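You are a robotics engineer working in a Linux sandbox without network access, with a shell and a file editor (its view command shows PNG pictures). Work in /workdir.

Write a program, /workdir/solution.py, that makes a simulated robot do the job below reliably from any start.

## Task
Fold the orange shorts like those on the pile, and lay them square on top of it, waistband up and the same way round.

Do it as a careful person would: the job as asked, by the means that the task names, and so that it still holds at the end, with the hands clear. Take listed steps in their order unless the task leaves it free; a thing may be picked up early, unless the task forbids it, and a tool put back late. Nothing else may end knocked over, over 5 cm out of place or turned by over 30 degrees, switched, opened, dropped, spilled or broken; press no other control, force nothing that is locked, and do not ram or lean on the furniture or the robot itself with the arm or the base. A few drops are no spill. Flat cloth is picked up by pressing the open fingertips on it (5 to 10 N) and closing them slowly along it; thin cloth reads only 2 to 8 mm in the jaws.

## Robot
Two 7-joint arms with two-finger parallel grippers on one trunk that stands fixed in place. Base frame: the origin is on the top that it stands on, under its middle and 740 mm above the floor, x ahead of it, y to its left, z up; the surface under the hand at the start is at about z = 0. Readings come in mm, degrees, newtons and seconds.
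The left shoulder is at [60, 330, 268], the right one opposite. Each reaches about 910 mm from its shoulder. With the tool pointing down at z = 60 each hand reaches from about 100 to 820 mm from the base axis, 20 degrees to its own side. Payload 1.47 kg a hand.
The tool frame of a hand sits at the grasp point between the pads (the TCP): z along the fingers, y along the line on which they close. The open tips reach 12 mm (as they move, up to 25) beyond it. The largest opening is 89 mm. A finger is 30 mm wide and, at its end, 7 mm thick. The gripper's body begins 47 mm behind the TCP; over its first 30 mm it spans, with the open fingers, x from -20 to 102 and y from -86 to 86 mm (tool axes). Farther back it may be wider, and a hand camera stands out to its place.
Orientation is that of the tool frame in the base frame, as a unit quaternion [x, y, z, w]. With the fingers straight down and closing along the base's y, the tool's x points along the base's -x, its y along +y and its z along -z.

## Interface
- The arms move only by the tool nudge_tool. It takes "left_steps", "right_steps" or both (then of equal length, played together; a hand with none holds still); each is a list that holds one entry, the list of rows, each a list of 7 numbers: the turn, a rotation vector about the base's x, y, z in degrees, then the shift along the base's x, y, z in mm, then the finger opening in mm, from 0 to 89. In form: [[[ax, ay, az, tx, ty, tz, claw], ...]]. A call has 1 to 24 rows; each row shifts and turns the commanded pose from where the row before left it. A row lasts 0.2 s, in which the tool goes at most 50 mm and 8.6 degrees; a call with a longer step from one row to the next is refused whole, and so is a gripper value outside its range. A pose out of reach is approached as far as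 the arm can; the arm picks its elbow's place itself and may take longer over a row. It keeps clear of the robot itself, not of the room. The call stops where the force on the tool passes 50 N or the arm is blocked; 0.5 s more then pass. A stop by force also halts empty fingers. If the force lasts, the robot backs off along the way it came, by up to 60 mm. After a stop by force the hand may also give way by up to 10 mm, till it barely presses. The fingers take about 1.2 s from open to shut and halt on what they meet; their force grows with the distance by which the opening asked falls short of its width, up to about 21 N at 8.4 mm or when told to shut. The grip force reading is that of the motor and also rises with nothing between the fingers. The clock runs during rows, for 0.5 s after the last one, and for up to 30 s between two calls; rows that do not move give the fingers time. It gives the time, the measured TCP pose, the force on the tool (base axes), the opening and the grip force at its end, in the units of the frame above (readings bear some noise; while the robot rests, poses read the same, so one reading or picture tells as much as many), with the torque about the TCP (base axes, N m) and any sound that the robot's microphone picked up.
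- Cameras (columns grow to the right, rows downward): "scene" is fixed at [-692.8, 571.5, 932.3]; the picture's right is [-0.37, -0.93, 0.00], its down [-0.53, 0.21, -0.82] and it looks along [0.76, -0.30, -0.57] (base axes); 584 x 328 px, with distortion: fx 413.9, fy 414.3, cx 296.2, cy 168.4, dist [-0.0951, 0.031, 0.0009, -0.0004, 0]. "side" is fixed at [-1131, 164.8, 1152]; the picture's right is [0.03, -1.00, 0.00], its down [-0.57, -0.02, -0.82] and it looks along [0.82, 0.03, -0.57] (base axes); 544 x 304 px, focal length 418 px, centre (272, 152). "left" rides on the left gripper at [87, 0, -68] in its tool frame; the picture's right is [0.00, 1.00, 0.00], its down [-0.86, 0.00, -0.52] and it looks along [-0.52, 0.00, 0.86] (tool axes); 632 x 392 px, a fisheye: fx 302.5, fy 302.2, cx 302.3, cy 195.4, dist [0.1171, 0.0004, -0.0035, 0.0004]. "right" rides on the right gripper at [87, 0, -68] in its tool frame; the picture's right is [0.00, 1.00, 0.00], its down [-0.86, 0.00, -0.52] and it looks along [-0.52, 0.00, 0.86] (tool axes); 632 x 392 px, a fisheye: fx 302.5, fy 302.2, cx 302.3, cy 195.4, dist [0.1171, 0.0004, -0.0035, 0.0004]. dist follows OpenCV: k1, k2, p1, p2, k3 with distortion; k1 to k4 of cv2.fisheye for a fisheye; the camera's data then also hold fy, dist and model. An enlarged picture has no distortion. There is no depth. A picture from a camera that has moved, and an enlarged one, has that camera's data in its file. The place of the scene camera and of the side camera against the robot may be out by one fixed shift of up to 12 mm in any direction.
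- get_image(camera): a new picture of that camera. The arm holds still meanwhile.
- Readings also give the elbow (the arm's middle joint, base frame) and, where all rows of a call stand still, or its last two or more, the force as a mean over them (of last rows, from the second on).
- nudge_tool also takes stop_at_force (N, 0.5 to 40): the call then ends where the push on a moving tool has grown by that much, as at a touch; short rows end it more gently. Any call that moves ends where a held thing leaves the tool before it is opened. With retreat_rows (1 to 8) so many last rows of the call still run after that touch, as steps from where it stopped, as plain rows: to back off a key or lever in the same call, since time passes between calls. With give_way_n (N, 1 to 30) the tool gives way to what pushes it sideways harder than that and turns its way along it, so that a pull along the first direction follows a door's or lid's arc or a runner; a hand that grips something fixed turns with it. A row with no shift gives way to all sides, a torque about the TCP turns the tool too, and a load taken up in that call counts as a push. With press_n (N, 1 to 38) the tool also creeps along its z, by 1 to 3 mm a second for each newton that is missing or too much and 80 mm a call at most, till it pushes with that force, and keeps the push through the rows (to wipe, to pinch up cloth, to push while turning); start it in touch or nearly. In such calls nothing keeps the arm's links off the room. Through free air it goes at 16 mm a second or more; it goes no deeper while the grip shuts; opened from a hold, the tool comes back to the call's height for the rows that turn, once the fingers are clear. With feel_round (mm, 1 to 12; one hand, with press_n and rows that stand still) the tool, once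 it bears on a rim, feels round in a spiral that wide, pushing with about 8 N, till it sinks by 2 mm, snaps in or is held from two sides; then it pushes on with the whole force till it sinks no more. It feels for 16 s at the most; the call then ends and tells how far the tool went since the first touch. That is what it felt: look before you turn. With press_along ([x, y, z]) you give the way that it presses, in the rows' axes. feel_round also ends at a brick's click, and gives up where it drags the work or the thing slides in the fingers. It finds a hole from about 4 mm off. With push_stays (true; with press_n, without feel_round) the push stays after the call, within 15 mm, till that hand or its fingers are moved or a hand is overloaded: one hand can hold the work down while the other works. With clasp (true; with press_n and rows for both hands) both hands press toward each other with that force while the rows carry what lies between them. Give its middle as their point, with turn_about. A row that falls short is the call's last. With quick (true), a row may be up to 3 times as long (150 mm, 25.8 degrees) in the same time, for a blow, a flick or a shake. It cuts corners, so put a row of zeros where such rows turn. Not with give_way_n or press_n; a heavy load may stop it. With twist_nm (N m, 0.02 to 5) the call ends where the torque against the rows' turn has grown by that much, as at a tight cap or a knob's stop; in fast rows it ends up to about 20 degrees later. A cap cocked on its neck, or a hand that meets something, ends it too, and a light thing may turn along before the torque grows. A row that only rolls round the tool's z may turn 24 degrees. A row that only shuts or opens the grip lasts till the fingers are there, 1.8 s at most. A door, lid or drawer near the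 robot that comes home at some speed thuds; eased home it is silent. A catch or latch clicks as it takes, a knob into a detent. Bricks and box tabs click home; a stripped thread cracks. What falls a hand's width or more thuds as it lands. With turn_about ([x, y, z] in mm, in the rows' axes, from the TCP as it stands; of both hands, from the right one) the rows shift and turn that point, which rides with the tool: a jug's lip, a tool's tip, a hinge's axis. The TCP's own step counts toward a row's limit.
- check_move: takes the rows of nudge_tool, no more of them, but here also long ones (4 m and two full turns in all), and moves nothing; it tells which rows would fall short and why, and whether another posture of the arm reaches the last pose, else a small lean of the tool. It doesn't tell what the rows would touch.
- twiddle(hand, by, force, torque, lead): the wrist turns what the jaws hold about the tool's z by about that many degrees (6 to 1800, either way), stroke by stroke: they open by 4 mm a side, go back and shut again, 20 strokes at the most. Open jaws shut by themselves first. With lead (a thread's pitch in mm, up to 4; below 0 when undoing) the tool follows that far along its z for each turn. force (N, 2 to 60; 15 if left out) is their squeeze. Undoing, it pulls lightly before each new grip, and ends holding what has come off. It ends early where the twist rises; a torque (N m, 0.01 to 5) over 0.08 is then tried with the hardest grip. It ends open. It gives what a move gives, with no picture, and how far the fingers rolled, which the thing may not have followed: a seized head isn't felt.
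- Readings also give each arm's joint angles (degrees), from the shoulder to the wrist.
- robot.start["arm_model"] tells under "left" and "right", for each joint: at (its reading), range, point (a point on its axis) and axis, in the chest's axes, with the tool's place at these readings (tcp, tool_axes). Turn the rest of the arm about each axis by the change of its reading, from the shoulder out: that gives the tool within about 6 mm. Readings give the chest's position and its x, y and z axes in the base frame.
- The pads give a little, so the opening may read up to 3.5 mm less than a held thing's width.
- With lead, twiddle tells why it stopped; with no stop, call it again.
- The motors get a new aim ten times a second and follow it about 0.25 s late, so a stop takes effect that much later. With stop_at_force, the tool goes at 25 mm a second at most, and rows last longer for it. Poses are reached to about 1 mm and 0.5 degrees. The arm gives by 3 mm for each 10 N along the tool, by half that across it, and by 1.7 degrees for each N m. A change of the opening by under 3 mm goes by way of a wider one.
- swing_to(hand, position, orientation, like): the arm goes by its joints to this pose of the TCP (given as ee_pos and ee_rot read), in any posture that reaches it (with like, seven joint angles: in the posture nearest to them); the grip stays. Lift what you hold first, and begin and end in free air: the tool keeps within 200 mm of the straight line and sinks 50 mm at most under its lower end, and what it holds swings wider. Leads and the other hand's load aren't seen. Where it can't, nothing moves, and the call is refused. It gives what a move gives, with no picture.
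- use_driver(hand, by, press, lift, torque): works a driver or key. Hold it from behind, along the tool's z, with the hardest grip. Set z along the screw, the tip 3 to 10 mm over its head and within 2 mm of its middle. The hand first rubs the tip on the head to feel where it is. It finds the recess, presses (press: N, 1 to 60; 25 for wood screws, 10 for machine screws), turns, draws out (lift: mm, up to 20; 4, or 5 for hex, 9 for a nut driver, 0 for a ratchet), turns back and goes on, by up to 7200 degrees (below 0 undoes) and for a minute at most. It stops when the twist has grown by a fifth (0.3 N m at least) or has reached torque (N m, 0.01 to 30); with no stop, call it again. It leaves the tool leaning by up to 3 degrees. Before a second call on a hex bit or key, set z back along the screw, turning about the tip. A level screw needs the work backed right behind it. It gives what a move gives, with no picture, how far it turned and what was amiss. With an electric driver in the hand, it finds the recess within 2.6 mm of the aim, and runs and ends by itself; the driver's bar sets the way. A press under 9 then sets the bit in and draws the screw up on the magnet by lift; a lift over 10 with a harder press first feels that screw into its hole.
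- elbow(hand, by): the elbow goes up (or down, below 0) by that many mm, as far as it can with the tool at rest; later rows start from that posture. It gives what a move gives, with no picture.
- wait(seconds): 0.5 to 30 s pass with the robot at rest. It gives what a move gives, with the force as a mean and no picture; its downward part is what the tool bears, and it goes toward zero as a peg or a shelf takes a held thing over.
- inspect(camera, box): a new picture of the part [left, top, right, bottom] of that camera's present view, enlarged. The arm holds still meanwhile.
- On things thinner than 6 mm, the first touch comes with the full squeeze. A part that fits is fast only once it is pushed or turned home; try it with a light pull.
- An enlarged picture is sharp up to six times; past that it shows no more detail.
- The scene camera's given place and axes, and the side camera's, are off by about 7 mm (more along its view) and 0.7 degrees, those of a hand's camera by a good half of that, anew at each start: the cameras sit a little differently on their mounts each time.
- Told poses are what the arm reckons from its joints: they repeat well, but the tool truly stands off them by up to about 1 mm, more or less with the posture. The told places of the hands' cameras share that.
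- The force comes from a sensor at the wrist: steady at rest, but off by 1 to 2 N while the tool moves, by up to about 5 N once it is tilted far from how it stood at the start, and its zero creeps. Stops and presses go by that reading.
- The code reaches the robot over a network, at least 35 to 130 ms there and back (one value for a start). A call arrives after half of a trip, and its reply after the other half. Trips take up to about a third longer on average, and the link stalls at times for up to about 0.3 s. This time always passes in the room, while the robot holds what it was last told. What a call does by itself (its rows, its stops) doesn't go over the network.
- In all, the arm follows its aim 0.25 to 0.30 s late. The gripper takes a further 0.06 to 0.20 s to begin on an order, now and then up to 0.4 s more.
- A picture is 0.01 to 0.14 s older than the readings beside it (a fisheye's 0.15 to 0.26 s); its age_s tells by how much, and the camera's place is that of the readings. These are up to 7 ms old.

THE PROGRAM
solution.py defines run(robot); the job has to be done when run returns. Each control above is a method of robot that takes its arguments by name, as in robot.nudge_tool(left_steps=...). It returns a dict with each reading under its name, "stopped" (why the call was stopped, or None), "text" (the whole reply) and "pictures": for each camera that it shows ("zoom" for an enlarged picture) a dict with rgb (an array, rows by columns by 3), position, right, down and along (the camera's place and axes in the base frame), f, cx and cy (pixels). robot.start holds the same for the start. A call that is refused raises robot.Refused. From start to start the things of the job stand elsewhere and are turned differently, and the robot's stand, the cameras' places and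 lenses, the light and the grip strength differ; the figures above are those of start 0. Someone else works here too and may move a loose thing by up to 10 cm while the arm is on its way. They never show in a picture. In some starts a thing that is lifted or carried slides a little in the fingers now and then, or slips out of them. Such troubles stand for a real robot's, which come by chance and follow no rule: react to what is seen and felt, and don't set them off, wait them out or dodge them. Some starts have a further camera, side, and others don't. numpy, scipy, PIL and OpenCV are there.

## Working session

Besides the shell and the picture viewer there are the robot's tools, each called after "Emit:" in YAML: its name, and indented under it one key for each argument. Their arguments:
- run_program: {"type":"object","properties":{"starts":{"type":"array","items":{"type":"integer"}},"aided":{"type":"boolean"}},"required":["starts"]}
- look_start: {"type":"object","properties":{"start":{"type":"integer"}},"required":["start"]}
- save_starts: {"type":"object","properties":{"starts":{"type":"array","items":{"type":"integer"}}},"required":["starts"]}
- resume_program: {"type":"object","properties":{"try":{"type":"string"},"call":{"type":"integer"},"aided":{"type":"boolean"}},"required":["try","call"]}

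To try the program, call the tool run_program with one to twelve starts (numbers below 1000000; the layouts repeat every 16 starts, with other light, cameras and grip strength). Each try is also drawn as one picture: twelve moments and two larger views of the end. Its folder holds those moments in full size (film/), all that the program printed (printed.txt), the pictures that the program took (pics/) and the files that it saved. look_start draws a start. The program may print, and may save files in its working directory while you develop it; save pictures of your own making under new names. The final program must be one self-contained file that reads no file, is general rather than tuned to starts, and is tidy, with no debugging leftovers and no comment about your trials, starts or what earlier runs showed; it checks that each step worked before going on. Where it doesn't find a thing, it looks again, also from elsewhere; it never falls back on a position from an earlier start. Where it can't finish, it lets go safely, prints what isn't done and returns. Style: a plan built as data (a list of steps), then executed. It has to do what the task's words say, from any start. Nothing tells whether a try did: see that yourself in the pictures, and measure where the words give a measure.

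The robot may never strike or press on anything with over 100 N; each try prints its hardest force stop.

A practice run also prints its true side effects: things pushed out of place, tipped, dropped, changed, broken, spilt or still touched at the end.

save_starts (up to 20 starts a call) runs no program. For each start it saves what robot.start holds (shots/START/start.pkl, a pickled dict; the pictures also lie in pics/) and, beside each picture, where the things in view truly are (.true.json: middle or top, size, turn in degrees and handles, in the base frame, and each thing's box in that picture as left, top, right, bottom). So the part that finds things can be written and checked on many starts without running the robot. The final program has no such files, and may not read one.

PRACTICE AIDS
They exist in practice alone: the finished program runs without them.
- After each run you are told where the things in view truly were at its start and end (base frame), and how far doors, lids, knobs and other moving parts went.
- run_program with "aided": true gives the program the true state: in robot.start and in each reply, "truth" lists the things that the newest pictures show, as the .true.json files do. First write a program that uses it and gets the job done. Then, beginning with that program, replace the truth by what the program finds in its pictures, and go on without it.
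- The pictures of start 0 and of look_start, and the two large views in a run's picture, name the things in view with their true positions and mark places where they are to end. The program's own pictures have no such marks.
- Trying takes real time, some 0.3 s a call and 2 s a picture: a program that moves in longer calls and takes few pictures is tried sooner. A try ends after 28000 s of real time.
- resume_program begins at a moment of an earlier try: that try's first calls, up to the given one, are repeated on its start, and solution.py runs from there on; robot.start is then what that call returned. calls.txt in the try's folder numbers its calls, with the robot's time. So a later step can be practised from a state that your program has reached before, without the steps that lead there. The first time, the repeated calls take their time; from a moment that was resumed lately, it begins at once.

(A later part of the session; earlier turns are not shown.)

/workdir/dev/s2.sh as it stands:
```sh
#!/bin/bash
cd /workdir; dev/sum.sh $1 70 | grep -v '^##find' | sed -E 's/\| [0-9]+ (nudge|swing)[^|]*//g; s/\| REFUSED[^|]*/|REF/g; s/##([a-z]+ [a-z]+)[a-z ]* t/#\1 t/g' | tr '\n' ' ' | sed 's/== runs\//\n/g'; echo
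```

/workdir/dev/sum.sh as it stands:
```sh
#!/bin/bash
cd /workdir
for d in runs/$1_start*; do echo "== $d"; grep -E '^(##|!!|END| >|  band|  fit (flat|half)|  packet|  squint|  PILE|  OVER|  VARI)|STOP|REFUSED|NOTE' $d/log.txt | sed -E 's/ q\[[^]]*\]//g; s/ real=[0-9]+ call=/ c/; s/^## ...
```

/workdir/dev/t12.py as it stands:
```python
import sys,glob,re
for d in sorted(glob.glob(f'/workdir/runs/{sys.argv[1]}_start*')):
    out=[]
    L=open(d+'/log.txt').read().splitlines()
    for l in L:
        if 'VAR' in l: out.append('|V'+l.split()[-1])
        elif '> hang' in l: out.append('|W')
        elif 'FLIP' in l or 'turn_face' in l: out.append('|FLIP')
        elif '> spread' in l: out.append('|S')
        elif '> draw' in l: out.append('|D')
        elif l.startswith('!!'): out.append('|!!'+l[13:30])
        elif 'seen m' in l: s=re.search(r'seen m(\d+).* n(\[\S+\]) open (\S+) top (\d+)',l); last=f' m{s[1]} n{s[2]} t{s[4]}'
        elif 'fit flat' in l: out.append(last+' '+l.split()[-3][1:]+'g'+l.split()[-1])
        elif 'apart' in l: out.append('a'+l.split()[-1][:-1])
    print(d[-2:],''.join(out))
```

```bash
cd /workdir; dev/s2.sh 027; python3 dev/t12.py 027
```

```text
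027_start64 #open the t36 c18|b-|D|b-|D|b-|S|b-|S|b252+|#lay them t159 c71|W|b252+|flat0.961g10 #fold leg t191 c88|flat0.961g10|#fold the t210 c95|half0.953g12 #measure the t232 c106|#lay them t234 c109| packet [244, -62] -0.3 [163, 221]|#pat them t263 c123|#check the t298 c130| OVERHANG [2, 8, -1, -3]|#take the t303 c133|END real=1852| 
027_start65 #open the t34 c18|b-|D|b-|D|b144-|S| > swap_legs|D|b-|S|b257+|#lay them t180 c83|W|b257+|flat0.963g10 #fold leg t207 c98|flat0.963g10|#fold the t224 c105|half0.950g14 #measure the t245 c116|#lay them t247 c119| packet [262, -69] -5.0 [160, 222]|#pat them t275 c134|#check the t309 c141| OVERHANG [1, 9, 0, -4]|#take the t314 c144|END real=1987| 
027_start66 #open the t33 c18|b-|D|b-|D|b-|S| > swap_legs|D|b203-|S|b-|S|b179-|D|b140-|S|b-|S|b217+|#lay them t301 c140|W|b217+|flat0.846g39|b240+|W|b240+|flat0.900g20|S|W|b248+|flat0.924g14|b249+|W|b249+|flat0.928g12|S|W|b253+|END real=3268| 
027_start67 #open the t34 c18|b-|D|b-|D|b207-|S| > swap_legs|D|b-|S|b207+|#lay them t176 c83|W|b207+|flat0.893g26|b198+|W|b198+|!! Trouble('the cloth slipped out of the fingers')|R #open the t247 c113|b136-|D|b184-|S| > swap_legs|D|b-|S|b188-|S|b-|D|b179-|S|b-|S|b242+|#lay them t496 c222|W|b242+|END real=3336| 
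027_start68 #open the t42 c23|b-|D|b-|D|b-|S|b207+|#lay them t125 c64|W|b207+|flat0.847g56|b-|S|W|b202+|flat0.901g18|S|W|b256+|flat0.958g11 #fold leg t289 c143|flat0.958g11|!! Trouble('the cloth slipped out of the fingers')|R #open the t311 c152|b260+|#lay them t315 c156|W|b260+|flat0.957g10 #fold leg t349 c171|flat0.957g10|#fold the t366 c178|half0.951g18 #measure the t386 c189|#lay them t388 c192|!! Trouble('the folded shorts are not the shape of those on the pile')|R|#keep the t401 c201 #open the t401 c201|b-|D|b-|D|b-|S| > swap_legs|D|b-|S|END real=3171| 
027_start69 #open the t36 c18|b-|D|b-|D|b207-|S| > swap_legs|D|b-|S|b247+|#lay them t185 c83|W|b247+|flat0.951g8 #fold leg t215 c100|flat0.951g8|#fold the t237 c107|half0.924g14 #measure the t258 c118|#lay them t260 c121|!! Trouble('the folded shorts are not the shape of those on the pile')|R|#keep the t274 c130 #open the t274 c130|b-|D|b-|D|b-|S|b166-|S|b-|D|b-|S|b258+|#lay them t454 c209|W|b258+|flat0.944g15 #fold leg t486 c224|flat0.944g15|REF|#fold the t509 c232|half0.939g18|END real=3345| 
027_start70 #open the t35 c18|b-|D|b-|D|b184-|S|b-|S|b-|D|b-|S|b234+|#lay them t208 c100|W|b234+|flat0.927g12|b248+|W|b248+|flat0.946g12 #fold leg t273 c134|flat0.946g12|#fold the t295 c141|half0.944g15 #measure the t320 c152|#lay them t322 c155| packet [249, -63] 1.5 [158, 210]|#pat them t355 c170|#check the t388 c177| OVERHANG [1, 5, 2, -3]|#take the t393 c180|END real=2523| 
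027_start71 #open the t34 c18|b-|D|b-|D| > swap_legs|D|b-|S|b-|S|b148-|D|b-|S|b-|S|b191+|#lay them t266 c123|W|b191+|flat0.861g28|S|W|b242+|flat0.955g10 #fold leg t370 c172|flat0.955g10|#fold the t394 c179|half0.954g10 #measure the t416 c190|#lay them t418 c193| packet [269, -57] -8.6 [160, 212]|#pat them t450 c208|#check the t485 c215| OVERHANG [3, 2, -4, -4]|#take the t490 c218|END real=2954| 
027_start72 #open the t34 c18|b-|D|b-|D|b-|S| > swap_legs|D|b-|S| > swap_legs|D|b-|S|b-|S| > swap_legs|D|b-|S|b255+|#lay them t340 c155|W|b255+|flat0.947g11 #fold leg t372 c171|flat0.947g11|#fold the t393 c178|half0.943g14 #measure the t420 c189|#lay them t422 c192| packet [242, -68] 1.7 [169, 214]|#pat them t453 c206|#check the t487 c213| OVERHANG [2, 6, 2, -3]|#take the t492 c216|END real=3191| 
027_start73 #open the t33 c18|b-|D|b-|D|b209-|S| > swap_legs|D|b-|S|b-|S|b248+|#lay them t212 c97|W|b248+|flat0.959g13 #fold leg t245 c114|flat0.959g13|#fold the t263 c121|half0.941g18 #measure the t285 c132|#lay them t288 c135| packet [240, -61] -0.5 [165, 227]|#pat them t318 c150|#check the t353 c157| OVERHANG [0, 9, 3, -4]|#take the t358 c160|END real=2171| 
027_start76 #open the t35 c18|b-|D|b-|D|b186-|S| > swap_legs|D|b173-|S|b257+|#lay them t170 c82|W|b257+|flat0.955g11 #fold leg t198 c98|flat0.955g11|#fold the t221 c105|half0.945g16 #measure the t243 c116|#lay them t244 c119| packet [242, -64] 1.5 [174, 219]|#pat them t273 c133|#check the t309 c140| OVERHANG [6, 5, 3, -2]|#take the t313 c143|END real=1910| 
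027_start77 #open the t36 c18|b-|D|b-|D|b193-|S| > swap_legs|D|b-|S|b256+|#lay them t182 c84|W|b256+|flat0.951g10 #fold leg t211 c99|flat0.951g10|#fold the t229 c106|half0.935g13 #measure the t251 c117|#lay them t253 c120| packet [264, -54] -9.4 [164, 204]|#pat them t286 c135|#check the t320 c142| OVERHANG [0, -1, 4, -3]|#take the t325 c145|END real=1925| 
64 |D|D|S|S|W m09 n[246,-65,2] t30 .961g10 m09 n[246,-65,2] t30 .961g10
65 |D|D|S|D|S|W m10 n[250,-69,2] t26 .963g10 m10 n[250,-69,2] t26 .963g10
66 |D|D|S|D|S|S|D|S|S|W m14 n[247,-64,2] t34 .846g39|W m15 n[250,-71,2] t35 .900g20|S|W m17 n[252,-71,2] t30 .924g14|W m18 n[248,-75,2] t30 .928g12|S|W
67 |D|D|S|D|S|W m10 n[309,-77,6] t30 .893g26|W|!!the cloth slipped|D|S|D|S|S|D|S|S|W
68 |D|D|S|W m09 n[290,-52,1] t32 .847g56|S|W m11 n[281,-72,3] t31 .901g18|S|W m13 n[248,-68,2] t23 .958g11 m13 n[248,-68,2] t23 .958g11|!!the cloth slipped|W m15 n[252,-63,2] t30 .957g10 m15 n[252,-63,2] t30 .957g10|!!the folded shorts|D|D|S|D|S
69 |D|D|S|D|S|W m10 n[243,-73,2] t31 .951g8 m10 n[243,-73,2] t31 .951g8|!!the folded shorts|D|D|S|S|D|S|W m22 n[241,-67,2] t30 .944g15 m22 n[241,-67,2] t30 .944g15
70 |D|D|S|S|D|S|W m11 n[245,-63,2] t26 .927g12|W m12 n[253,-70,2] t24 .946g12 m12 n[253,-70,2] t24 .946g12
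71 |D|D|D|S|S|D|S|S|W m13 n[252,-68,3] t36 .861g28|S|W m15 n[250,-64,3] t27 .955g10 m15 n[250,-64,3] t27 .955g10
72 |D|D|S|D|S|D|S|S|D|S|W m15 n[253,-68,5] t27 .947g11 m15 n[253,-68,5] t27 .947g11
73 |D|D|S|D|S|S|W m11 n[249,-71,2] t30 .959g13 m11 n[249,-71,2] t30 .959g13
76 |D|D|S|D|S|W m10 n[251,-70,3] t26 .955g11 m10 n[251,-70,3] t26 .955g11
77 |D|D|S|D|S|W m10 n[251,-61,3] t27 .951g10 m10 n[251,-61,3] t27 .951g10
```

```bash
cd /workdir; wc dev/core.py; cat dev/core.py | sed -n 1,520p
```

```text
 1088  6505 53963 dev/core.py
"""Fold the orange shorts like those on the pile and lay them square on top of it.

Lengths are in mm and angles in degrees, in the robot's base frame.
"""
from dataclasses import dataclass, replace
from functools import cached_property
from itertools import product

import cv2
import numpy as np
from scipy import ndimage
from scipy.optimize import minimize
from scipy.spatial.transform import Rotation

HANDS = ('left', 'right')
SIDE = {'left': 1, 'right': -1}
OTHER = {'left': 'right', 'right': 'left'}
SHOULDER = {'left': np.array([60., 330.]), 'right': np.array([60., -330.])}
POSTS = [*SHOULDER.values(), np.zeros(2)]   # the arms' columns and the mast between them
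REACH = (215, 690)                          # of a hand that points down, from its shoulder
FAR = 680                                   # no part of a hand goes farther ahead
TIP = np.array([0, 0, 25.])                 # the closed fingertips in the tool frame
PILE_VIEW = 370                             # a camera's height over what it measures
SLANTS = (0, -15, 15, -30, 30)              # how far a pinch of a corner may be askew
EMPTY = 1.4                                 # jaws that read less hold nothing

# The shorts lie flat with the middle of the waist here and the legs ahead: both hands reach all of them.
WAIST = np.array([245., -65.])
MIDDLE = WAIST + [155, 0]

ROLL = 21                                   # a pinch moves the cross fold this far into the upper leaf
BAND = 30                                   # the waistband's width
TURNS = 5                                   # so often at most the shorts are turned to get their front up

# Outlines as (distance from the waist edge, distance from the centre seam).
HALF = np.array([(0, 0), (0, 130), (30, 130), (60, 146), (100, 165), (140, 178), (190, 188),
                 (250, 200), (315, 205), (322, 42), (230, 24), (200, 8), (196, 0)], float)
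FLAT = np.r_[HALF, HALF[-2:0:-1] * [1, -1]]
AREA = cv2.contourArea(FLAT.astype(np.float32))
LEG_ON_LEG = np.r_[HALF[:10], [(196, 0)]]
FOLDED = np.array([(0, 0), (0, 130), (30, 130), (62, 147), (62, 200), (74, 212), (190, 192), (190, 0)], float)
PATS = [(172, 95), (172, 135), (170, 172), (125, 182), (82, 186), (115, 150), (68, 132), (20, 115), (20, 65),
        (20, 18), (70, 18), (120, 18), (170, 20), (172, 57), (100, 85)]


class Trouble(Exception):
    """A step did not work out."""


# ---------------------------------------------------------------- plane geometry

def unit(angle):
    return np.array([np.cos(np.radians(angle)), np.sin(np.radians(angle))])


def angle_of(v):
    return np.degrees(np.arctan2(v[1], v[0]))


def wrap(angle, period=360):
    return (angle + period / 2) % period - period / 2


def length(v):
    return np.linalg.norm(v, axis=-1)


def direction(v):
    return v / length(v)


def left_of(v):
    return np.array([-v[1], v[0]])


def bearing(hand, xy):
    return angle_of(xy - SHOULDER[hand])


def nearer_hand(xy):
    return 'right' if xy[1] < 0 else 'left'


def reaches(hand, xy):
    return REACH[0] <= length(xy - SHOULDER[hand]) <= REACH[1] and xy[0] < FAR - 45


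def off_arm(hand, xy, point):
    """How far a point is from the arm of a hand at xy, seen from above."""
    arm, point = xy - SHOULDER[hand], point - SHOULDER[hand]
    return length(point - arm * np.clip(point @ arm / (arm @ arm), 0, 1))


def round_shoulder(hand, a, b, part):
    """A place part of the way from a to b, on a curve round the hand's shoulder."""
    out, ahead = (np.interp(part, (0, 1), ends) for ends in
                  (length(np.array([a, b]) - SHOULDER[hand]), [bearing(hand, a), bearing(hand, b)]))
    return SHOULDER[hand] + max(out, min(out + 700 * part, 300)) * unit(ahead)


def fit_line(points):
    """A point on, and the direction of, the line that most of the points lie on."""
    if len(points) < 10:
        raise Trouble('an edge of the cloth is not where it should be')
    keep = np.ones(len(points), bool)
    for _ in range(4):
        centre = points[keep].mean(0)
        along = np.linalg.svd(points[keep] - centre, full_matrices=False)[2][0]
        off = np.abs((points - centre) @ left_of(along))
        keep = off < max(1.0, 2 * np.median(off))
    return centre, along


@dataclass
class Frame:
    """Garment axes: origin at the waist end of the centre seam, u down the seam, v across it."""
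    origin: np.ndarray
    u: np.ndarray
    side: int = 1

    @property
    def v(self):
        return self.side * left_of(self.u)

    def place(self, uv):
        return self.origin + np.asarray(uv, float) @ np.array([self.u, self.v])

    def local(self, xy):
        return (xy - self.origin) @ np.array([self.u, self.v]).T


# ---------------------------------------------------------------- seeing

def project(picture, points):
    """Pixels at which a picture shows these points."""
    p = points - np.asarray(picture['position'])
    x, y, z = (p @ np.asarray(picture[axis]) for axis in ('right', 'down', 'along'))
    if picture.get('model') == 'fisheye':
        r = np.hypot(x, y) + 1e-9
        t = np.arctan2(r, z)
        scale = np.where(t < 1.4, t * np.polyval([*picture['dist'][3::-1], 1], t * t) / r, 1e3)
    else:
        scale = 1 / np.maximum(z, 1e-3)
    return np.stack([picture['cx'] + picture['f'] * x * scale,
                     picture['cy'] + picture.get('fy', picture['f']) * y * scale], -1)


def is_orange(rgb):
    r, g, b = np.moveaxis(cv2.GaussianBlur(rgb.astype(np.float32), (0, 0), 1.0), -1, 0)
    return (r - g > 0.16 * (r + g) + 3) & (r - b > 0.3 * (r + b))


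class Map:
    """A picture redrawn as a square map of the level plane at height z."""

    def __init__(self, picture, centre, half, z, cell):
        self.corner, self.cell = np.asarray(centre) + half, cell
        n = int(2 * half / cell)
        xy = self.xy(np.stack(np.mgrid[:n, :n], -1))
        uv = project(picture, np.dstack([xy, np.full((n, n), z)])).astype(np.float32)
        self.rgb = cv2.remap(np.ascontiguousarray(picture['rgb']), uv[..., 0], uv[..., 1], cv2.INTER_CUBIC)
        self.seen = np.all((uv > 1) & (uv < np.array(picture['rgb'].shape[1::-1]) - 2), -1)

    def xy(self, cells):
        return self.corner - cells * self.cell

    def fill(self, polygon):
        mask = np.zeros(self.seen.shape, np.uint8)
        cells = ((self.corner - polygon) / self.cell)[:, ::-1]
        return cv2.fillPoly(mask, [np.rint(cells * 8).astype(np.int32)], 1, shift=3) > 0

    def other_things(self):
        """Places that have neither the shorts' colour nor the table's."""
        rgb = cv2.GaussianBlur(self.rgb.astype(np.float32), (0, 0), 1.0) + 4
        hue = rgb / rgb.sum(-1, keepdims=True)
        rest = self.seen & ~ndimage.binary_dilation(is_orange(self.rgb), iterations=2)
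        middle = np.pad(np.ones(np.subtract(rest.shape, 160), bool), 80)
        odd = rest & (length(hue - np.median(hue[rest & middle], 0)) > 0.12)
        return self.xy(np.argwhere(ndimage.binary_opening(odd, np.ones((5, 5)))))

    def cloths(self, without=None):
        """The orange patches big enough to be a garment, the largest first."""
        mask = ndimage.binary_opening(is_orange(self.rgb), np.ones((3, 3)))
        if without is not None:
            mask &= ~self.fill(without)
        labels, _ = ndimage.label(mask)
        areas = np.bincount(labels.ravel()) * self.cell ** 2
        return [Cloth(self, ndimage.binary_fill_holes(labels == k))
                for k in np.argsort(-areas) if k and areas[k] > 9000]


class Cloth:
    """An orange patch on a map."""

    def __init__(self, chart, mask):
        self.map, self.mask = chart, mask
        self.points = chart.xy(np.argwhere(mask))
        self.centre, self.area = self.points.mean(0), len(self.points) * chart.cell ** 2
        contour = max(cv2.findContours(mask.astype(np.uint8), cv2.RETR_EXTERNAL, cv2.CHAIN_APPROX_NONE)[0], key=len)
        self.rim = chart.xy(contour[:, 0, ::-1])
        self.whole = not (ndimage.binary_dilation(mask, iterations=3) & ~chart.seen).any()

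    def covers(self, points):
        cells = np.rint((self.map.corner - points) / self.map.cell)
        return ndimage.map_coordinates(self.mask, cells.T, order=0)

    def inward(self, point):
        """The way from a point of the rim into the cloth."""
        return direction(self.points[length(self.points - point) < 55].mean(0) - point)

    def extreme(self, frame, way, at=None):
        """The point that lies farthest along a way (frame axes), within a strip beside it if given."""
        way, uv = np.asarray(way, float), frame.local(self.rim)
        if at is not None:
            uv = uv[np.abs(uv @ np.abs(way[::-1]) - at) < 10]
            if not len(uv):
                raise Trouble('an edge of the cloth is not where it should be')
            return np.abs(way[::-1]) * at + way * np.percentile(uv @ way, 85)
        return uv[np.argmax(uv @ way)]

    def fit(self, outline, sides=(1,)):
        """The frame in which an outline covers the patch best, and their overlap (0 to 1)."""
        n, cell = 240, 3.0
        patch = np.zeros((n, n), np.float32)
        cells = np.clip(np.rint((self.points - self.centre) / cell + n / 2).astype(int), 0, n - 1)
        np.add.at(patch, (cells[:, 1], cells[:, 0]), (self.map.cell / cell) ** 2)
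        patch = np.minimum(cv2.blur(patch, (2, 2), anchor=(0, 0)) + cv2.blur(patch, (2, 2)), 2) / 2
        moments = cv2.moments(outline.astype(np.float32))
        centroid = np.array([moments['m10'], moments['m01']]) / moments['m00']

        def frame(x, side):
            f = Frame(self.centre + x[:2], unit(x[2]), side)
            return replace(f, origin=f.place(-centroid))

        def misfit(x, side):
            corners = ((frame(x, side).place(outline) - self.centre) / cell + n / 2) * 16
            drawn = cv2.fillPoly(np.zeros((n, n), np.uint8), [np.rint(corners).astype(np.int32)], 255, cv2.LINE_AA, 4) / 255
            return -np.minimum(drawn, patch).sum() / np.maximum(drawn, patch).sum()

        guesses = sorted(((np.array([0., 0., a]), s) for a in range(0, 360, 10) for s in sides), key=lambda g: misfit(*g))
        fits = [(minimize(misfit, x, (s,), 'Nelder-Mead', options=dict(
            initial_simplex=x + np.r_[np.zeros((1, 3)), np.diag([12, 12, 6])], xatol=0.3, fatol=1e-3)), s)
            for x, s in guesses[:4]]
        best, side = min(fits, key=lambda f: f[0].fun)
        return frame(best.x, side), -best.fun

    def gap(self, outline):
        """How far the patch and an outline (base frame) differ: the width of the widest part that only one covers."""
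        differ = self.mask ^ self.map.fill(outline)
        return 2 * ndimage.distance_transform_edt(differ).max() * self.map.cell

    def lines_along_rim(self):
        """Points of dark lines that run a waistband's width inside the rim.

        Each row: the cell, the heading toward the rim, and how clearly two finer lines show on that side.
        """
        grey = np.log(self.map.rgb[..., :2].astype(np.float32) @ np.float32([0.7, 0.3]) + 3)
        inside = ndimage.binary_erosion(self.mask, iterations=2).astype(np.uint8)
        n = len(grey)
        wide = int(1.42 * n)
        hits = []
        for angle in range(0, 180, 10):
            turn = cv2.getRotationMatrix2D((n / 2, n / 2), angle, 1) + [0, 0, (wide - n) / 2]
            back = cv2.invertAffineTransform(turn)
            within = cv2.warpAffine(inside, turn, (wide, wide)) > 0
            dark = ndimage.gaussian_filter(cv2.warpAffine(grey, turn, (wide, wide), flags=cv2.INTER_CUBIC), (1.3, 4), order=(2, 0))
            crests = within & (dark > 0.012) & (dark == ndimage.maximum_filter1d(dark, 17, 0))
            for sign in (1, -1):
                r, c = np.nonzero(crests & np.roll(within, -sign * 20, 0) & ~np.roll(within, -sign * 50, 0))
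                second, between, third, beyond = (dark[(r + sign * d) % wide, c] for d in (7, 11, 16, 20))
                cells = np.clip(np.rint(np.c_[c, r] @ back[:, :2].T + back[:, 2]), 0, n - 1)[:, ::-1]
                hits.append(np.c_[cells, np.full(len(r), 180 * (sign > 0) - angle),
                                  second - between, third - between, third - beyond])
        return np.concatenate(hits)

    @cached_property
    def seams(self):
        """The seams that run a waistband's width inside the rim."""
        hits = self.lines_along_rim()
        cells = hits[:, :2].astype(int)
        seams = []
        for heading in range(0, 360, 20):
            near = np.abs(wrap(hits[:, 2] - heading)) <= 25
            drawn = np.zeros(self.mask.shape, np.uint8)
            drawn[tuple(cells[near].T)] = 1
            tips = (tuple(int(x) for x in np.rint(8 + s * unit(heading + 90)[::-1])) for s in (7, -7))
            labels = cv2.connectedComponents(cv2.dilate(drawn, cv2.line(np.zeros((17, 17), np.uint8), *tips, 1, 2)))[1]
            label_of = labels[tuple(cells.T)] * near
            for label in set(label_of) - {0}:
                points = self.map.xy(cells[label_of == label])
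                ends = points[np.argsort(points @ unit(heading + 90))[[0, -1]]]
                if length(ends[1] - ends[0]) > 50:
                    seams.append(Seam(points, ends, np.median(hits[label_of == label, 3:], 0).min() > 0.003))
        return seams

    @cached_property
    def waistband(self):
        """The seam under the waistband, if enough of it shows; drawn out to the rim if that makes a whole waist."""
        seam = max((s for s in self.seams if s.span > (130 if s.ribbed else 200)), key=lambda s: s.span, default=None)
        if not seam or self.area < 0.55 * AREA:
            return None
        ends = []
        for end, way in zip(seam.ends, (-seam.across, seam.across)):
            line = end + np.outer(np.arange(130), way)
            ends.append(line[np.argmin(self.covers(line - 4 * seam.down) & ~self.covers(line - 50 * seam.down))])
        whole = replace(seam, ends=np.array(ends))
        return whole if 225 < whole.span < 275 and self.area > 0.76 * AREA else seam

    def shows_back(self):
        """Whether a whole waistband is seen from behind. The front's dips in the middle, where the back peeps out."""
        band = self.waistband
        if not band or band.span < 215:
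            return False
        frame = Frame(band.ends.mean(0), band.down)
        u, v = frame.local(np.concatenate([s.points for s in self.seams if s.down @ band.down > 0.8])).T
        middle, *sides = (u[(np.abs(v - at) < 20) & (np.abs(u) < 35)] for at in (0, -75, 75))
        sides = [np.percentile(strip, 80) for strip in sides if len(strip)]
        if not sides or not len(middle):
            return False
        seam = np.percentile(middle, 80)
        return seam - np.mean(sides) < 5.5 and not self.covers(frame.place([(seam - BAND - 3, 0)]))[0]


@dataclass
class Seam:
    """A stitched line: its points, its ends, and whether the waistband's finer lines run beside it."""
    points: np.ndarray
    ends: np.ndarray
    ribbed: bool

    @property
    def span(self):
        return length(self.ends[1] - self.ends[0])

    @property
    def across(self):
        return direction(self.ends[1] - self.ends[0])

    @property
    def down(self):
        """The way from the rim into the cloth."""
        return left_of(self.across)

    def edge_point(self, place):
        """The point of the waist's edge beside a place on the seam."""
        near = self.points[np.argsort(np.abs((self.points - place) @ self.across))[:40]]
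        return place + self.down * (np.median((near - place) @ self.down) - BAND)


# ---------------------------------------------------------------- moving

@dataclass(frozen=True)
class Pose:
    """Where the fingertips are, the heading of the hand's camera side, the fingers' lean and opening."""
    xy: np.ndarray
    z: float
    yaw: float
    lean: np.ndarray = (0., 0.)
    grip: float = 0.

    def but(self, **changes):
        return replace(self, **changes)

    @property
    def rotation(self):
        return (Rotation.from_rotvec([self.lean[1], -self.lean[0], 0], degrees=True)
                * Rotation.from_euler('yz', [180, self.yaw + 180], degrees=True))

    @property
    def tcp(self):
        return np.r_[self.xy, self.z] - self.rotation.apply(TIP)


def rows_between(hand, a, b, count):
    """Rows from pose a to pose b; the wrist turns the way that stays within its range."""
    ends = [np.r_[p.xy, p.z, bearing(hand, p.xy) + wrap(p.yaw - bearing(hand, p.xy)), p.lean] for p in (a, b)]
    poses = [Pose(x[:2], x[2], x[3], x[4:]) for x in np.linspace(*ends, count + 1)]
    return [[*(q.rotation * p.rotation.inv()).as_rotvec(degrees=True), *(q.tcp - p.tcp), b.grip]
            for p, q in zip(poses, poses[1:])]


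def awkwardness(grips):
    """How hard on the wrists, and how near to things, hands are. grips: hand -> (place, yaw)."""
    cameras = {h: xy + 100 * unit(yaw) for h, (xy, yaw) in grips.items()}
    total = 0
    for hand, (xy, yaw) in grips.items():
        camera = cameras[hand]
        total += (wrap(yaw - bearing(hand, xy)) / 130) ** 12 + (max(camera[0] + 30 - FAR, 0) / 6) ** 2
        total += sum(20 * (length(camera - post) < 115) for post in POSTS)
        if len(grips) == 2:
            total += sum(50 * (length(camera - part) < 95) for part in (cameras[OTHER[hand]], grips[OTHER[hand]][0]))
    return total


def choose_yaws(grips, slants=(0,)):
    """For each hand, the yaws that close the jaws along its grip's directions with the least awkwardness.

    grips: hand -> list of (place, direction as an angle) that the hand goes through.
    slants: by how much the first direction may be missed.
    """
    def yaws(choice):
        return {h: [way + turn + slant * (i == 0) for i, (_, way) in enumerate(grips[h])] for h, (turn, slant) in zip(grips, choice)}

    def cost(choice):
        stages = zip(*([(xy, yaw) for (xy, _), yaw in zip(grips[h], ys)] for h, ys in yaws(choice).items()))
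        return sum(awkwardness(dict(zip(grips, stage))) for stage in stages) + sum((slant / 15) ** 2 for _, slant in choice)

    return yaws(min(product(product((90, -90), slants), repeat=len(grips)), key=cost))


def closing_way(yaw, inward):
    """The direction along which jaws at that yaw close, taken into the cloth."""
    way = unit(yaw + 90)
    return way * np.sign(way @ inward)


class Arms:
    """Both arms: moves that are checked, and the pinch."""

    def __init__(self, robot):
        self.robot, self.reading = robot, robot.start
        self.grip = {h: float(np.clip(self.width(h), 0, 89)) for h in HANDS}
        self.holding = set()
        self.last_hold = None                       # where a hand was when it last held the cloth
        self.missed = []                            # edges that were tried in vain since the last good pinch

    def width(self, hand):
        return self.reading[hand + '_grip_width']

    def now(self, hand):
        rotation = Rotation.from_quat(self.reading[hand + '_ee_rot'])
        tip = self.reading[hand + '_ee_pos'] + rotation.apply(TIP)
        fingers = rotation.apply([0, 0, 1])
        lean = unit(angle_of(fingers)) * np.degrees(np.arccos(np.clip(-fingers[2], -1, 1)))
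        upright = Rotation.from_rotvec([-lean[1], lean[0], 0], degrees=True) * rotation
        return Pose(tip[:2], tip[2], angle_of(upright.apply([1, 0, 0])), lean, self.grip[hand])

    def play(self, rows, **options):
        """Play rows (hand -> list); tells why they stopped, if they did."""
        count = len(next(iter(rows.values())))
        for first in range(0, count, 24):
            part = {h: np.array(r[first:first + 24], float).tolist() for h, r in rows.items()}
            self.reading = self.robot.nudge_tool(**{h + '_steps': [r] for h, r in part.items()}, **options)
            for hand in self.holding:
                self.last_hold = self.now(hand).xy
            for hand, r in part.items():
                self.grip[hand] = r[-1][6]
                if self.grip[hand] > 0:
                    self.holding.discard(hand)
            lost = {h for h in self.holding if self.width(h) < EMPTY}
            if lost:
                self.holding -= lost
                raise Trouble('the cloth slipped out of the fingers')
            if self.reading['stopped']:
                return self.reading['stopped']

    def rows(self, path, step):
        poses = {h: self.now(h) for h in path[0]}
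        rows = {h: [] for h in poses}
        for goal in path:
            count = 1
            while True:
                part = {h: rows_between(h, poses[h], goal[h], count) for h in poses}
                every = np.concatenate(list(part.values()))
                excess = max(length(every[:, :3]).max() / 8, length(every[:, 3:6]).max() / step)
                if excess <= 1:
                    break
                count = int(np.ceil(count * excess))
            for hand in poses:
                rows[hand] += part[hand]
            poses = goal
        return rows

    def follow(self, path, step=40):
        """Go through a list of goals (hand -> Pose) and make sure of arriving."""
        for goals in (path, path[-1:]):
            stopped = self.play(self.rows(goals, step))
            if stopped:
                raise Trouble(f'a move was stopped: {stopped}')
            if all(length(self.now(h).tcp - p.tcp) < 10 for h, p in path[-1].items()):
                return
        raise Trouble('a hand did not get to its place')

    def fling(self, path):
        if self.play(self.rows(path, 130), quick=True):
            raise Trouble('a fling was stopped')

    def feel(self, goal, force):
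        """Go slowly to a goal (hand -> Pose); tells whether a touch ended the move before it."""
        return bool(self.play(self.rows([goal], 10), stop_at_force=force))

    def swing(self, hand, pose):
        """Take an empty hand through free air to a pose, in the arm's plain elbow-up posture."""
        ahead = bearing(hand, pose.xy)
        like = [-SIDE[hand] * ahead, -20, 0, 120, 0, 80, SIDE[hand] * wrap(pose.yaw - ahead)]
        try:
            self.reading = self.robot.swing_to(hand=hand, position=pose.tcp.tolist(), like=[float(q) for q in like],
                                               orientation=pose.rotation.as_quat().tolist())
        except self.robot.Refused:
            self.follow([{hand: pose}])
        if length(self.now(hand).tcp - pose.tcp) > 10:
            raise Trouble('a hand did not get to its place')

    def shake(self, way):
        beats = [(50, 30), (-100, -60), (100, 60), (-100, -60), (100, 60), (-100, -60), (50, 30), (0, 0), (0, 0)]
        rows = [[0, 0, 0, *(way * along), up, 0] for along, up in beats]
        if self.play({h: rows for h in self.holding}, quick=True):
            raise Trouble('the shake was stopped')

    def pinch(self, grips, depth, floor=0, spare=14):
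        """Take hold of edges. grips: hand -> (point of the edge, way into the cloth, yaw, lean).

        One fingertip pins the cloth while the other sweeps the edge up to it, so that all layers come along.
        """
        opening = depth + spare
        self.missed += [edge for edge, *_ in grips.values()]
        inwards = {h: closing_way(yaw, inward) for h, (_, inward, yaw, _) in grips.items()}

        def over(hand, z):
            edge, _, yaw, lean = grips[hand]
```

```bash
cd /workdir; sed -n 520,830p dev/core.py
```

```text
            edge, _, yaw, lean = grips[hand]
            pose = Pose(edge + inwards[hand] * (depth - opening / 2), z, yaw, lean, opening)
            dip = np.abs(pose.rotation.as_matrix()[2, :2]) @ [12, opening / 2]
            return pose.but(z=z + dip)

        for hand in sorted(grips, key=lambda h: -self.now(h).z):
            pose = over(hand, 200)
            self.swing(hand, pose.but(xy=np.array([min(pose.xy[0], FAR - 170), pose.xy[1]])))
        self.follow([{h: over(h, floor + 110) for h in grips}, {h: over(h, floor + 5) for h in grips}], step=35)
        count = int(np.ceil(opening / 8))
        travel = (opening - 4) / count
        rows = {h: [[0] * 6 + [opening]] * 2
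                + [[0, 0, 0, *(inwards[h] * travel / 2), 0, opening - travel * (i + 1)] for i in range(count)]
                + [[0] * 7] for h in grips}
        self.play(rows, press_n=7, press_along=[0, 0, -1])
        self.play({h: [[0, 0, 0, 0, 0, 5, 0]] for h in grips})
        if any(self.width(h) < EMPTY for h in grips):
            raise Trouble('the pinch caught no cloth')
        self.holding, self.missed = set(grips), []

    def let_go(self, away, stroke=15):
        """Open, and draw the fingers off the flaps that they held. away: hand -> way out of the cloth."""
        poses = {h: self.now(h).but(grip=32) for h in away}
        self.follow([{h: p.but(z=p.z + 4) for h, p in poses.items()},
                     {h: p.but(xy=p.xy + away[h] * stroke, z=p.z + 28) for h, p in poses.items()},
                     {h: p.but(xy=p.xy + away[h] * stroke / 2, z=p.z + 150, lean=p.lean / 3) for h, p in poses.items()}])

    def park(self, hand):
        rest = Pose(SHOULDER[hand] + [280, 0], 320, 0, grip=45)
        if length(self.now(hand).tcp - rest.tcp) > 15:
            self.swing(hand, rest)


# ---------------------------------------------------------------- the job

class Job:
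    def __init__(self, robot):
        self.robot, self.arms = robot, Arms(robot)
        self.mount = {}                             # the cameras' places in their tool frames
        for hand in HANDS:
            pose = self.arms.now(hand)
            self.mount[hand] = pose.rotation.inv().apply(robot.start['pictures'][hand]['position'] - pose.tcp)
        self.squint = {h: np.zeros(2) for h in HANDS}    # how far each camera's aim is off, in radians
        self.pile = self.pile_size = self.pile_top = None
        self.shorts = None                          # as last seen
        self.held = []                              # where they were held last
        self.others = None                          # places that other things take up
        self.seam = None                            # the frame of the folding on the table
        self.turns = 0                              # how often the shorts were turned to get their front up

    # ---- looking

    def look(self, hand, at, height, yaw):
        """Put a hand's camera above a place and take a picture."""
        pose = Pose(np.zeros(2), 0, yaw, 20 * unit(yaw), 45)
        offset = pose.tcp + pose.rotation.apply(self.mount[hand])
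        self.arms.swing(hand, pose.but(xy=at - offset[:2], z=height - offset[2]))
        return self.straighten(hand, self.robot.get_image(camera=hand)['pictures'][hand])

    def straighten(self, hand, picture):
        yaw = self.arms.now(hand).yaw
        shift = self.squint[hand] @ np.array([unit(yaw), unit(yaw + 90)])
        turn = Rotation.from_rotvec([-shift[1], shift[0], 0])
        return {**picture, **{axis: turn.apply(picture[axis]) for axis in ('right', 'down', 'along')}}

    def close_up(self, hand, picture, cloth, z, without=None):
        """The same patch from an enlarged picture."""
        pixels = project(picture, np.c_[cloth.rim, np.full(len(cloth.rim), z)])
        size = np.array(picture['rgb'].shape[1::-1])
        box = np.r_[np.maximum(pixels.min(0) - 12, 0), np.minimum(pixels.max(0) + 12, size)]
        zoom = self.robot.inspect(camera=hand, box=[int(b) for b in box])['pictures']['zoom']
        low, high = cloth.rim.min(0), cloth.rim.max(0)
        found = Map(self.straighten(hand, zoom), (low + high) / 2, (high - low).max() / 2 + 30, z, 1.0).cloths(without)
        return found[0] if found else cloth

    def lookouts(self):
        yield 'right', MIDDLE - [15, 0], 620, 0
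        yield 'right', np.array([230., 40.]), 520, 65
        yield 'right', np.array([330., -480.]), 560, -60
        yield 'left', np.array([380., 250.]), 560, 0
        yield 'left', np.array([230., -40.]), 520, -65

    def see_shorts(self, near=None, height=620, z=6):
        """Look for the shorts, first where they should be, then all over the table."""
        without = self.pile.place(FOLDED * 1.15 - [14, 16]) if self.pile else None
        views = list(self.lookouts())
        if near is not None:
            views.insert(0, self.view_of(near, height))
        for view in views:
            for _ in range(3):
                hand, at = view[:2]
                self.arms.park(OTHER[hand])
                picture = self.look(*view)
                chart = Map(picture, at, 480, z, 2.5)
                found = chart.cloths(without)
                if not found:
                    break
                cloth = min(found, key=lambda c: length(c.centre - at))
                better = self.view_of(cloth.centre, min(view[2] + 60 * (not cloth.whole), 640))
                if cloth.whole and length(better[1] - at) < 110:
                    self.others = np.r_[chart.other_things(), chart.xy(np.argwhere(chart.fill(self.pile.place(FOLDED))))]
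                    self.shorts = self.close_up(hand, picture, cloth, z, without)
                    return self.shorts
                view = better
        raise Trouble('the shorts are nowhere to be seen')

    @staticmethod
    def view_of(xy, height):
        """Hand, place, height and yaw for a look at a place from above."""
        hand = 'right' if length(xy - SHOULDER['right']) < 600 else 'left'
        out = np.clip(length(xy - SHOULDER[hand]), 300, 520)
        at = SHOULDER[hand] + out * direction(xy - SHOULDER[hand])
        return hand, at - [15, 0], height, (0 if xy[0] > 300 else bearing(hand, xy))

    def see_pile(self, near, z, turn=101):
        """The pile from straight above, with the hand turned aside from the arm."""
        hand = nearer_hand(near)
        at = near + [25, 0]
        picture = self.look(hand, at, z + PILE_VIEW, bearing(hand, at) + SIDE[hand] * turn)
        found = Map(picture, near, 260, z, 2.0).cloths()
        if not found:
            raise Trouble('the pile is not where it was')
        return self.close_up(hand, picture, min(found, key=lambda c: length(c.centre - near)), z)

    # ---- steps

    def find_things(self):
        """Tell the pile from the loose shorts by its outline."""
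        for hand in HANDS:
            self.arms.park(hand)
        self.arms.follow([{h: self.arms.now(h).but(grip=45) for h in HANDS}])
        patches = []
        for view in self.lookouts():
            self.arms.park(OTHER[view[0]])
            for cloth in Map(self.look(*view), view[1], 480, 30, 2.5).cloths():
                if all(length(cloth.centre - c.centre) > 150 for c in patches):
                    patches.append(cloth)
            if len(patches) >= 2:
                break
        else:
            raise Trouble('the pile and the shorts are not both to be seen')
        for cloth in sorted(patches, key=lambda c: -c.fit(FOLDED, (1, -1))[1]):
            frame, overlap = self.see_pile(cloth.centre, 40).fit(FOLDED, (1, -1))
            if overlap > 0.91:
                self.pile = frame
                self.shorts = max((c for c in patches if c is not cloth), key=lambda c: len(c.points))
                return
        raise Trouble('no pile of folded shorts is to be seen')

    def open_out(self):
        """Hang the shorts by their far ends, again and again, till the waistband lies open, front up."""
        cornered, spreads = False, 0
        for _ in range(16):
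            if self.held:
                cloth = self.see_shorts(np.array([MIDDLE[0], (MIDDLE[1] + np.mean(self.held, 0)[1]) / 2]))
            else:
                cloth = self.see_shorts(self.shorts.centre, 520)
            if self.wrong_side_up(cloth):
                self.swap_legs(cloth)
                cornered, spreads = True, 0
                continue
            if self.waist_grips(cloth, 190 if len(self.held) == 2 else 215):
                return
            far = self.far_end(cloth)
            ends = cornered and spreads < 2 and self.share([far, self.kept_end(cloth, far)])
            if ends:
                spreads += 1
                self.spread(cloth, ends)
            else:
                cornered, spreads = bool(self.held), 0
                self.draw_out(cloth, far)
        raise Trouble('the shorts would not open out')

    def wrong_side_up(self, cloth):
        """Those on the pile have their front folded in, so the front has to lie up."""
        return self.turns < TURNS and cloth.shows_back() and cloth.waistband.down[0] > 0.7

    def swap_legs(self, cloth):
        """Draw the left leg over to the right: spread from there, the shorts lie the other side up."""
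        self.turns += 1
        rim = np.array([point for point in cloth.rim if reaches('right', point)]).reshape(-1, 2)
        down = cloth.waistband.down
        self.draw_out(cloth, self.best(rim, rim @ (down + left_of(down))))

    def far_end(self, cloth):
        """The point that hung lowest; if the shorts were not laid down by the hands, the handiest one."""
        if len(self.held) == 2:
            across = left_of(direction(self.held[0] - self.held[1]))
            return self.best(cloth.rim, np.abs((cloth.rim - self.held[0]) @ across))
        if self.held:
            return self.best(cloth.rim, length(cloth.rim - self.held[0]))
        return self.best(cloth.rim, cloth.rim @ direction(MIDDLE + [40, 0] - cloth.centre))

    def kept_end(self, cloth, far):
        """The corner that was held last and lies across from the far end."""
        off = length(cloth.rim - max(self.held, key=lambda p: length(p - far)))
        return self.best(cloth.rim, np.where(off < 60, length(cloth.rim - far), -off))

    def is_free(self, point):
        return (all(length(point - post) > 125 for post in POSTS) and not np.any(length(self.others - point) < 48)
                and sum(length(point - edge) < 35 for edge in self.arms.missed) < 2)

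    def best(self, points, scores):
        """Of the points that a hand can pinch, the one with the best score."""
        for point in points[np.argsort(-scores)]:
            if any(reaches(h, point) for h in HANDS) and self.is_free(point):
                return point
        raise Trouble('the shorts are out of reach')

    @staticmethod
    def share(points, apart=175):
        """Deal two points out to the hands so that the arms do not cross; None if they can't be reached."""
        for left, right in sorted((points, points[::-1]), key=lambda p: p[1][1] - p[0][1]):
            crossed = bearing('right', right) > bearing('right', left) - 8 and bearing('left', left) < bearing('left', right) + 8
            room = min(off_arm('left', left, right), off_arm('right', right, left))
            if reaches('left', left) and reaches('right', right) and not crossed and room > 105 and length(left - right) > apart:
                return {'left': left, 'right': right}

    def draw_out(self, cloth, edge):
        """Lift the shorts by a point of their rim and trail them out: their far end is then a corner."""
        inward = cloth.inward(edge)
        hand = 'right' if reaches('right', edge) else 'left'
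        self.arms.park(OTHER[hand])
        yaw = choose_yaws({hand: [(edge, angle_of(inward))]}, SLANTS)[hand][0]
        self.arms.pinch({hand: (edge, inward, yaw, 5 * inward)}, 38)
        self.trail(hand)

    def trail(self, hand):
        """Lift the shorts in one hand, shake them and lay them down in a line."""
        start, end = MIDDLE + ([(-55, 85), (90, -325)] if hand == 'right' else [(-90, 100), (70, -140)])
        way, pose = direction(end - start), self.arms.now(hand)
        yaw = min((angle_of(way) + turn for turn in (90, -90)), key=lambda a: abs(wrap(a - bearing(hand, end))))
        hung = Pose(start, 470, yaw, 25 * unit(bearing(hand, start)))
        rise = [pose.but(xy=round_shoulder(hand, pose.xy, start, part), z=max(pose.z, z), lean=hung.lean * part)
                for part, z in ((0, 45), (0.1, 250), (0.4, 400))]
        self.arms.follow([{hand: p} for p in (*rise, hung)], step=45)
        self.arms.shake(way)
        self.arms.follow([{hand: hung.but(z=430)}, {hand: Pose(end, 12, yaw)}])
        self.arms.let_go({hand: way})
        self.held = [end + 30 * way]

    def take_up(self, edges, inwards, depth, spare, span, closing, place):
        """Pinch two points, hang the shorts taut between them across in front of the robot, and shake them.

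        closing: hand -> the direction in which its jaws are to close then. Gives the hands' poses.
        """
        line = wrap(90 - angle_of(edges['left'] - edges['right']))
        apart = min(length(edges['left'] - edges['right']), span)
        goals = {h: place + [0, SIDE[h] * apart / 2] for h in HANDS}
        ways = {h: angle_of(inwards[h]) for h in HANDS}
        ends = {h: ways[h] + line + wrap(closing[h] - ways[h] - line, 180) for h in HANDS}
        yaws = choose_yaws({h: [(edges[h] + 20 * inwards[h], ways[h]), (goals[h], ends[h]), (goals[h] - [90, 0], ends[h])]
                            for h in HANDS}, SLANTS)
        self.arms.pinch({h: (edges[h], inwards[h], yaws[h][0], 5 * inwards[h]) for h in HANDS}, depth, spare=spare)
        poses = {h: self.arms.now(h) for h in HANDS}
        apart = min(length(poses['left'].xy - poses['right'].xy), span)
        middle = (poses['left'].xy + poses['right'].xy) / 2
        path = [{h: Pose(middle + (place - middle) * part + SIDE[h] * apart / 2 * unit(90 - line * (1 - part)), z,
                         yaws[h][0] + (yaws[h][1] - yaws[h][0]) * part) for h in HANDS}
                for part, z in ((0, 45), (0.1, 130), (0.4, 280), (0.7, 360), (1, 390))]
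        self.arms.follow(path, step=45)
        if apart < span - 12 and self.arms.feel({h: p.but(xy=place + [0, SIDE[h] * span / 2]) for h, p in path[-1].items()}, 4):
            self.arms.follow([{h: self.arms.now(h).but(xy=self.arms.now(h).xy - [0, SIDE[h] * 5]) for h in HANDS}])
        self.arms.shake(unit(0))
        return {h: self.arms.now(h) for h in HANDS}

    @staticmethod
    def abreast(poses, path):
        """Goals for both hands from a path of (distance ahead of the waist's place, height, lean)."""
        return [{h: p.but(xy=np.array([WAIST[0] + ahead, p.xy[1]]), z=z, lean=np.array([lean, 0])) for h, p in poses.items()}
                for ahead, z, lean in path]

    def spread(self, cloth, ends):
        """Hang the shorts between two corners and trail them out away from the robot."""
        poses = self.take_up(ends, {h: cloth.inward(p) for h, p in ends.items()}, 38, 14, 360,
                             {h: -135 * SIDE[h] for h in HANDS}, WAIST + [85, 0])
        self.arms.follow(self.abreast(poses, [(-25, 375, 0), (-30, 325, 0)]), step=25)
        self.arms.follow(self.abreast(poses, [(120, 235, 0), (260, 70, 0), (330, 10, 0)]))
        away = {h: unit(45 * SIDE[h]) for h in HANDS}
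        self.held = [self.arms.now(h).xy + 28 * away[h] for h in HANDS]
        self.arms.let_go(away)

    def waist_grips(self, cloth, least=190):
        """Where the hands take the waistband (hand -> point), if that much of it lies open."""
        band = cloth.waistband
        if band and band.span > least:
            inset = min(22, (band.span - 180) / 2) * band.across
            points = [band.edge_point(band.ends[0] + inset), band.edge_point(band.ends[1] - inset)]
            return all(map(self.is_free, points)) and self.share(points)

    def hang_by_waist(self, cloth):
        """Shake the shorts out by the waist, fling the legs ahead and draw them back flat."""
        edges = self.waist_grips(cloth)
        if not edges:
            raise Trouble('the waistband does not lie open')
        self.held = []
        poses = self.take_up(edges, dict.fromkeys(HANDS, cloth.waistband.down), 36, 22, 222, dict.fromkeys(HANDS, 0), WAIST + [140, 0])
        self.arms.follow(self.abreast(poses, [(90, 360, 20)]))
        self.arms.fling(self.abreast(poses, [(340, 350, 20), (260, 250, 20), (175, 140, 15)]))
        self.arms.follow(self.abreast(poses, [(78, 25, 8), (30, 8, 5)]))
        self.arms.let_go(dict.fromkeys(HANDS, unit(180)), stroke=22)

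    def lay_flat(self):
        """Hang the shorts by the waist till they lie flat; what is tucked in there drops out when they hang by the hems."""
        for attempt in range(7):
            self.hang_by_waist(self.shorts)
            cloth = self.see_shorts(MIDDLE)
            if self.wrong_side_up(cloth):
                self.open_out()
                continue
            frame, overlap = cloth.fit(FLAT)
```

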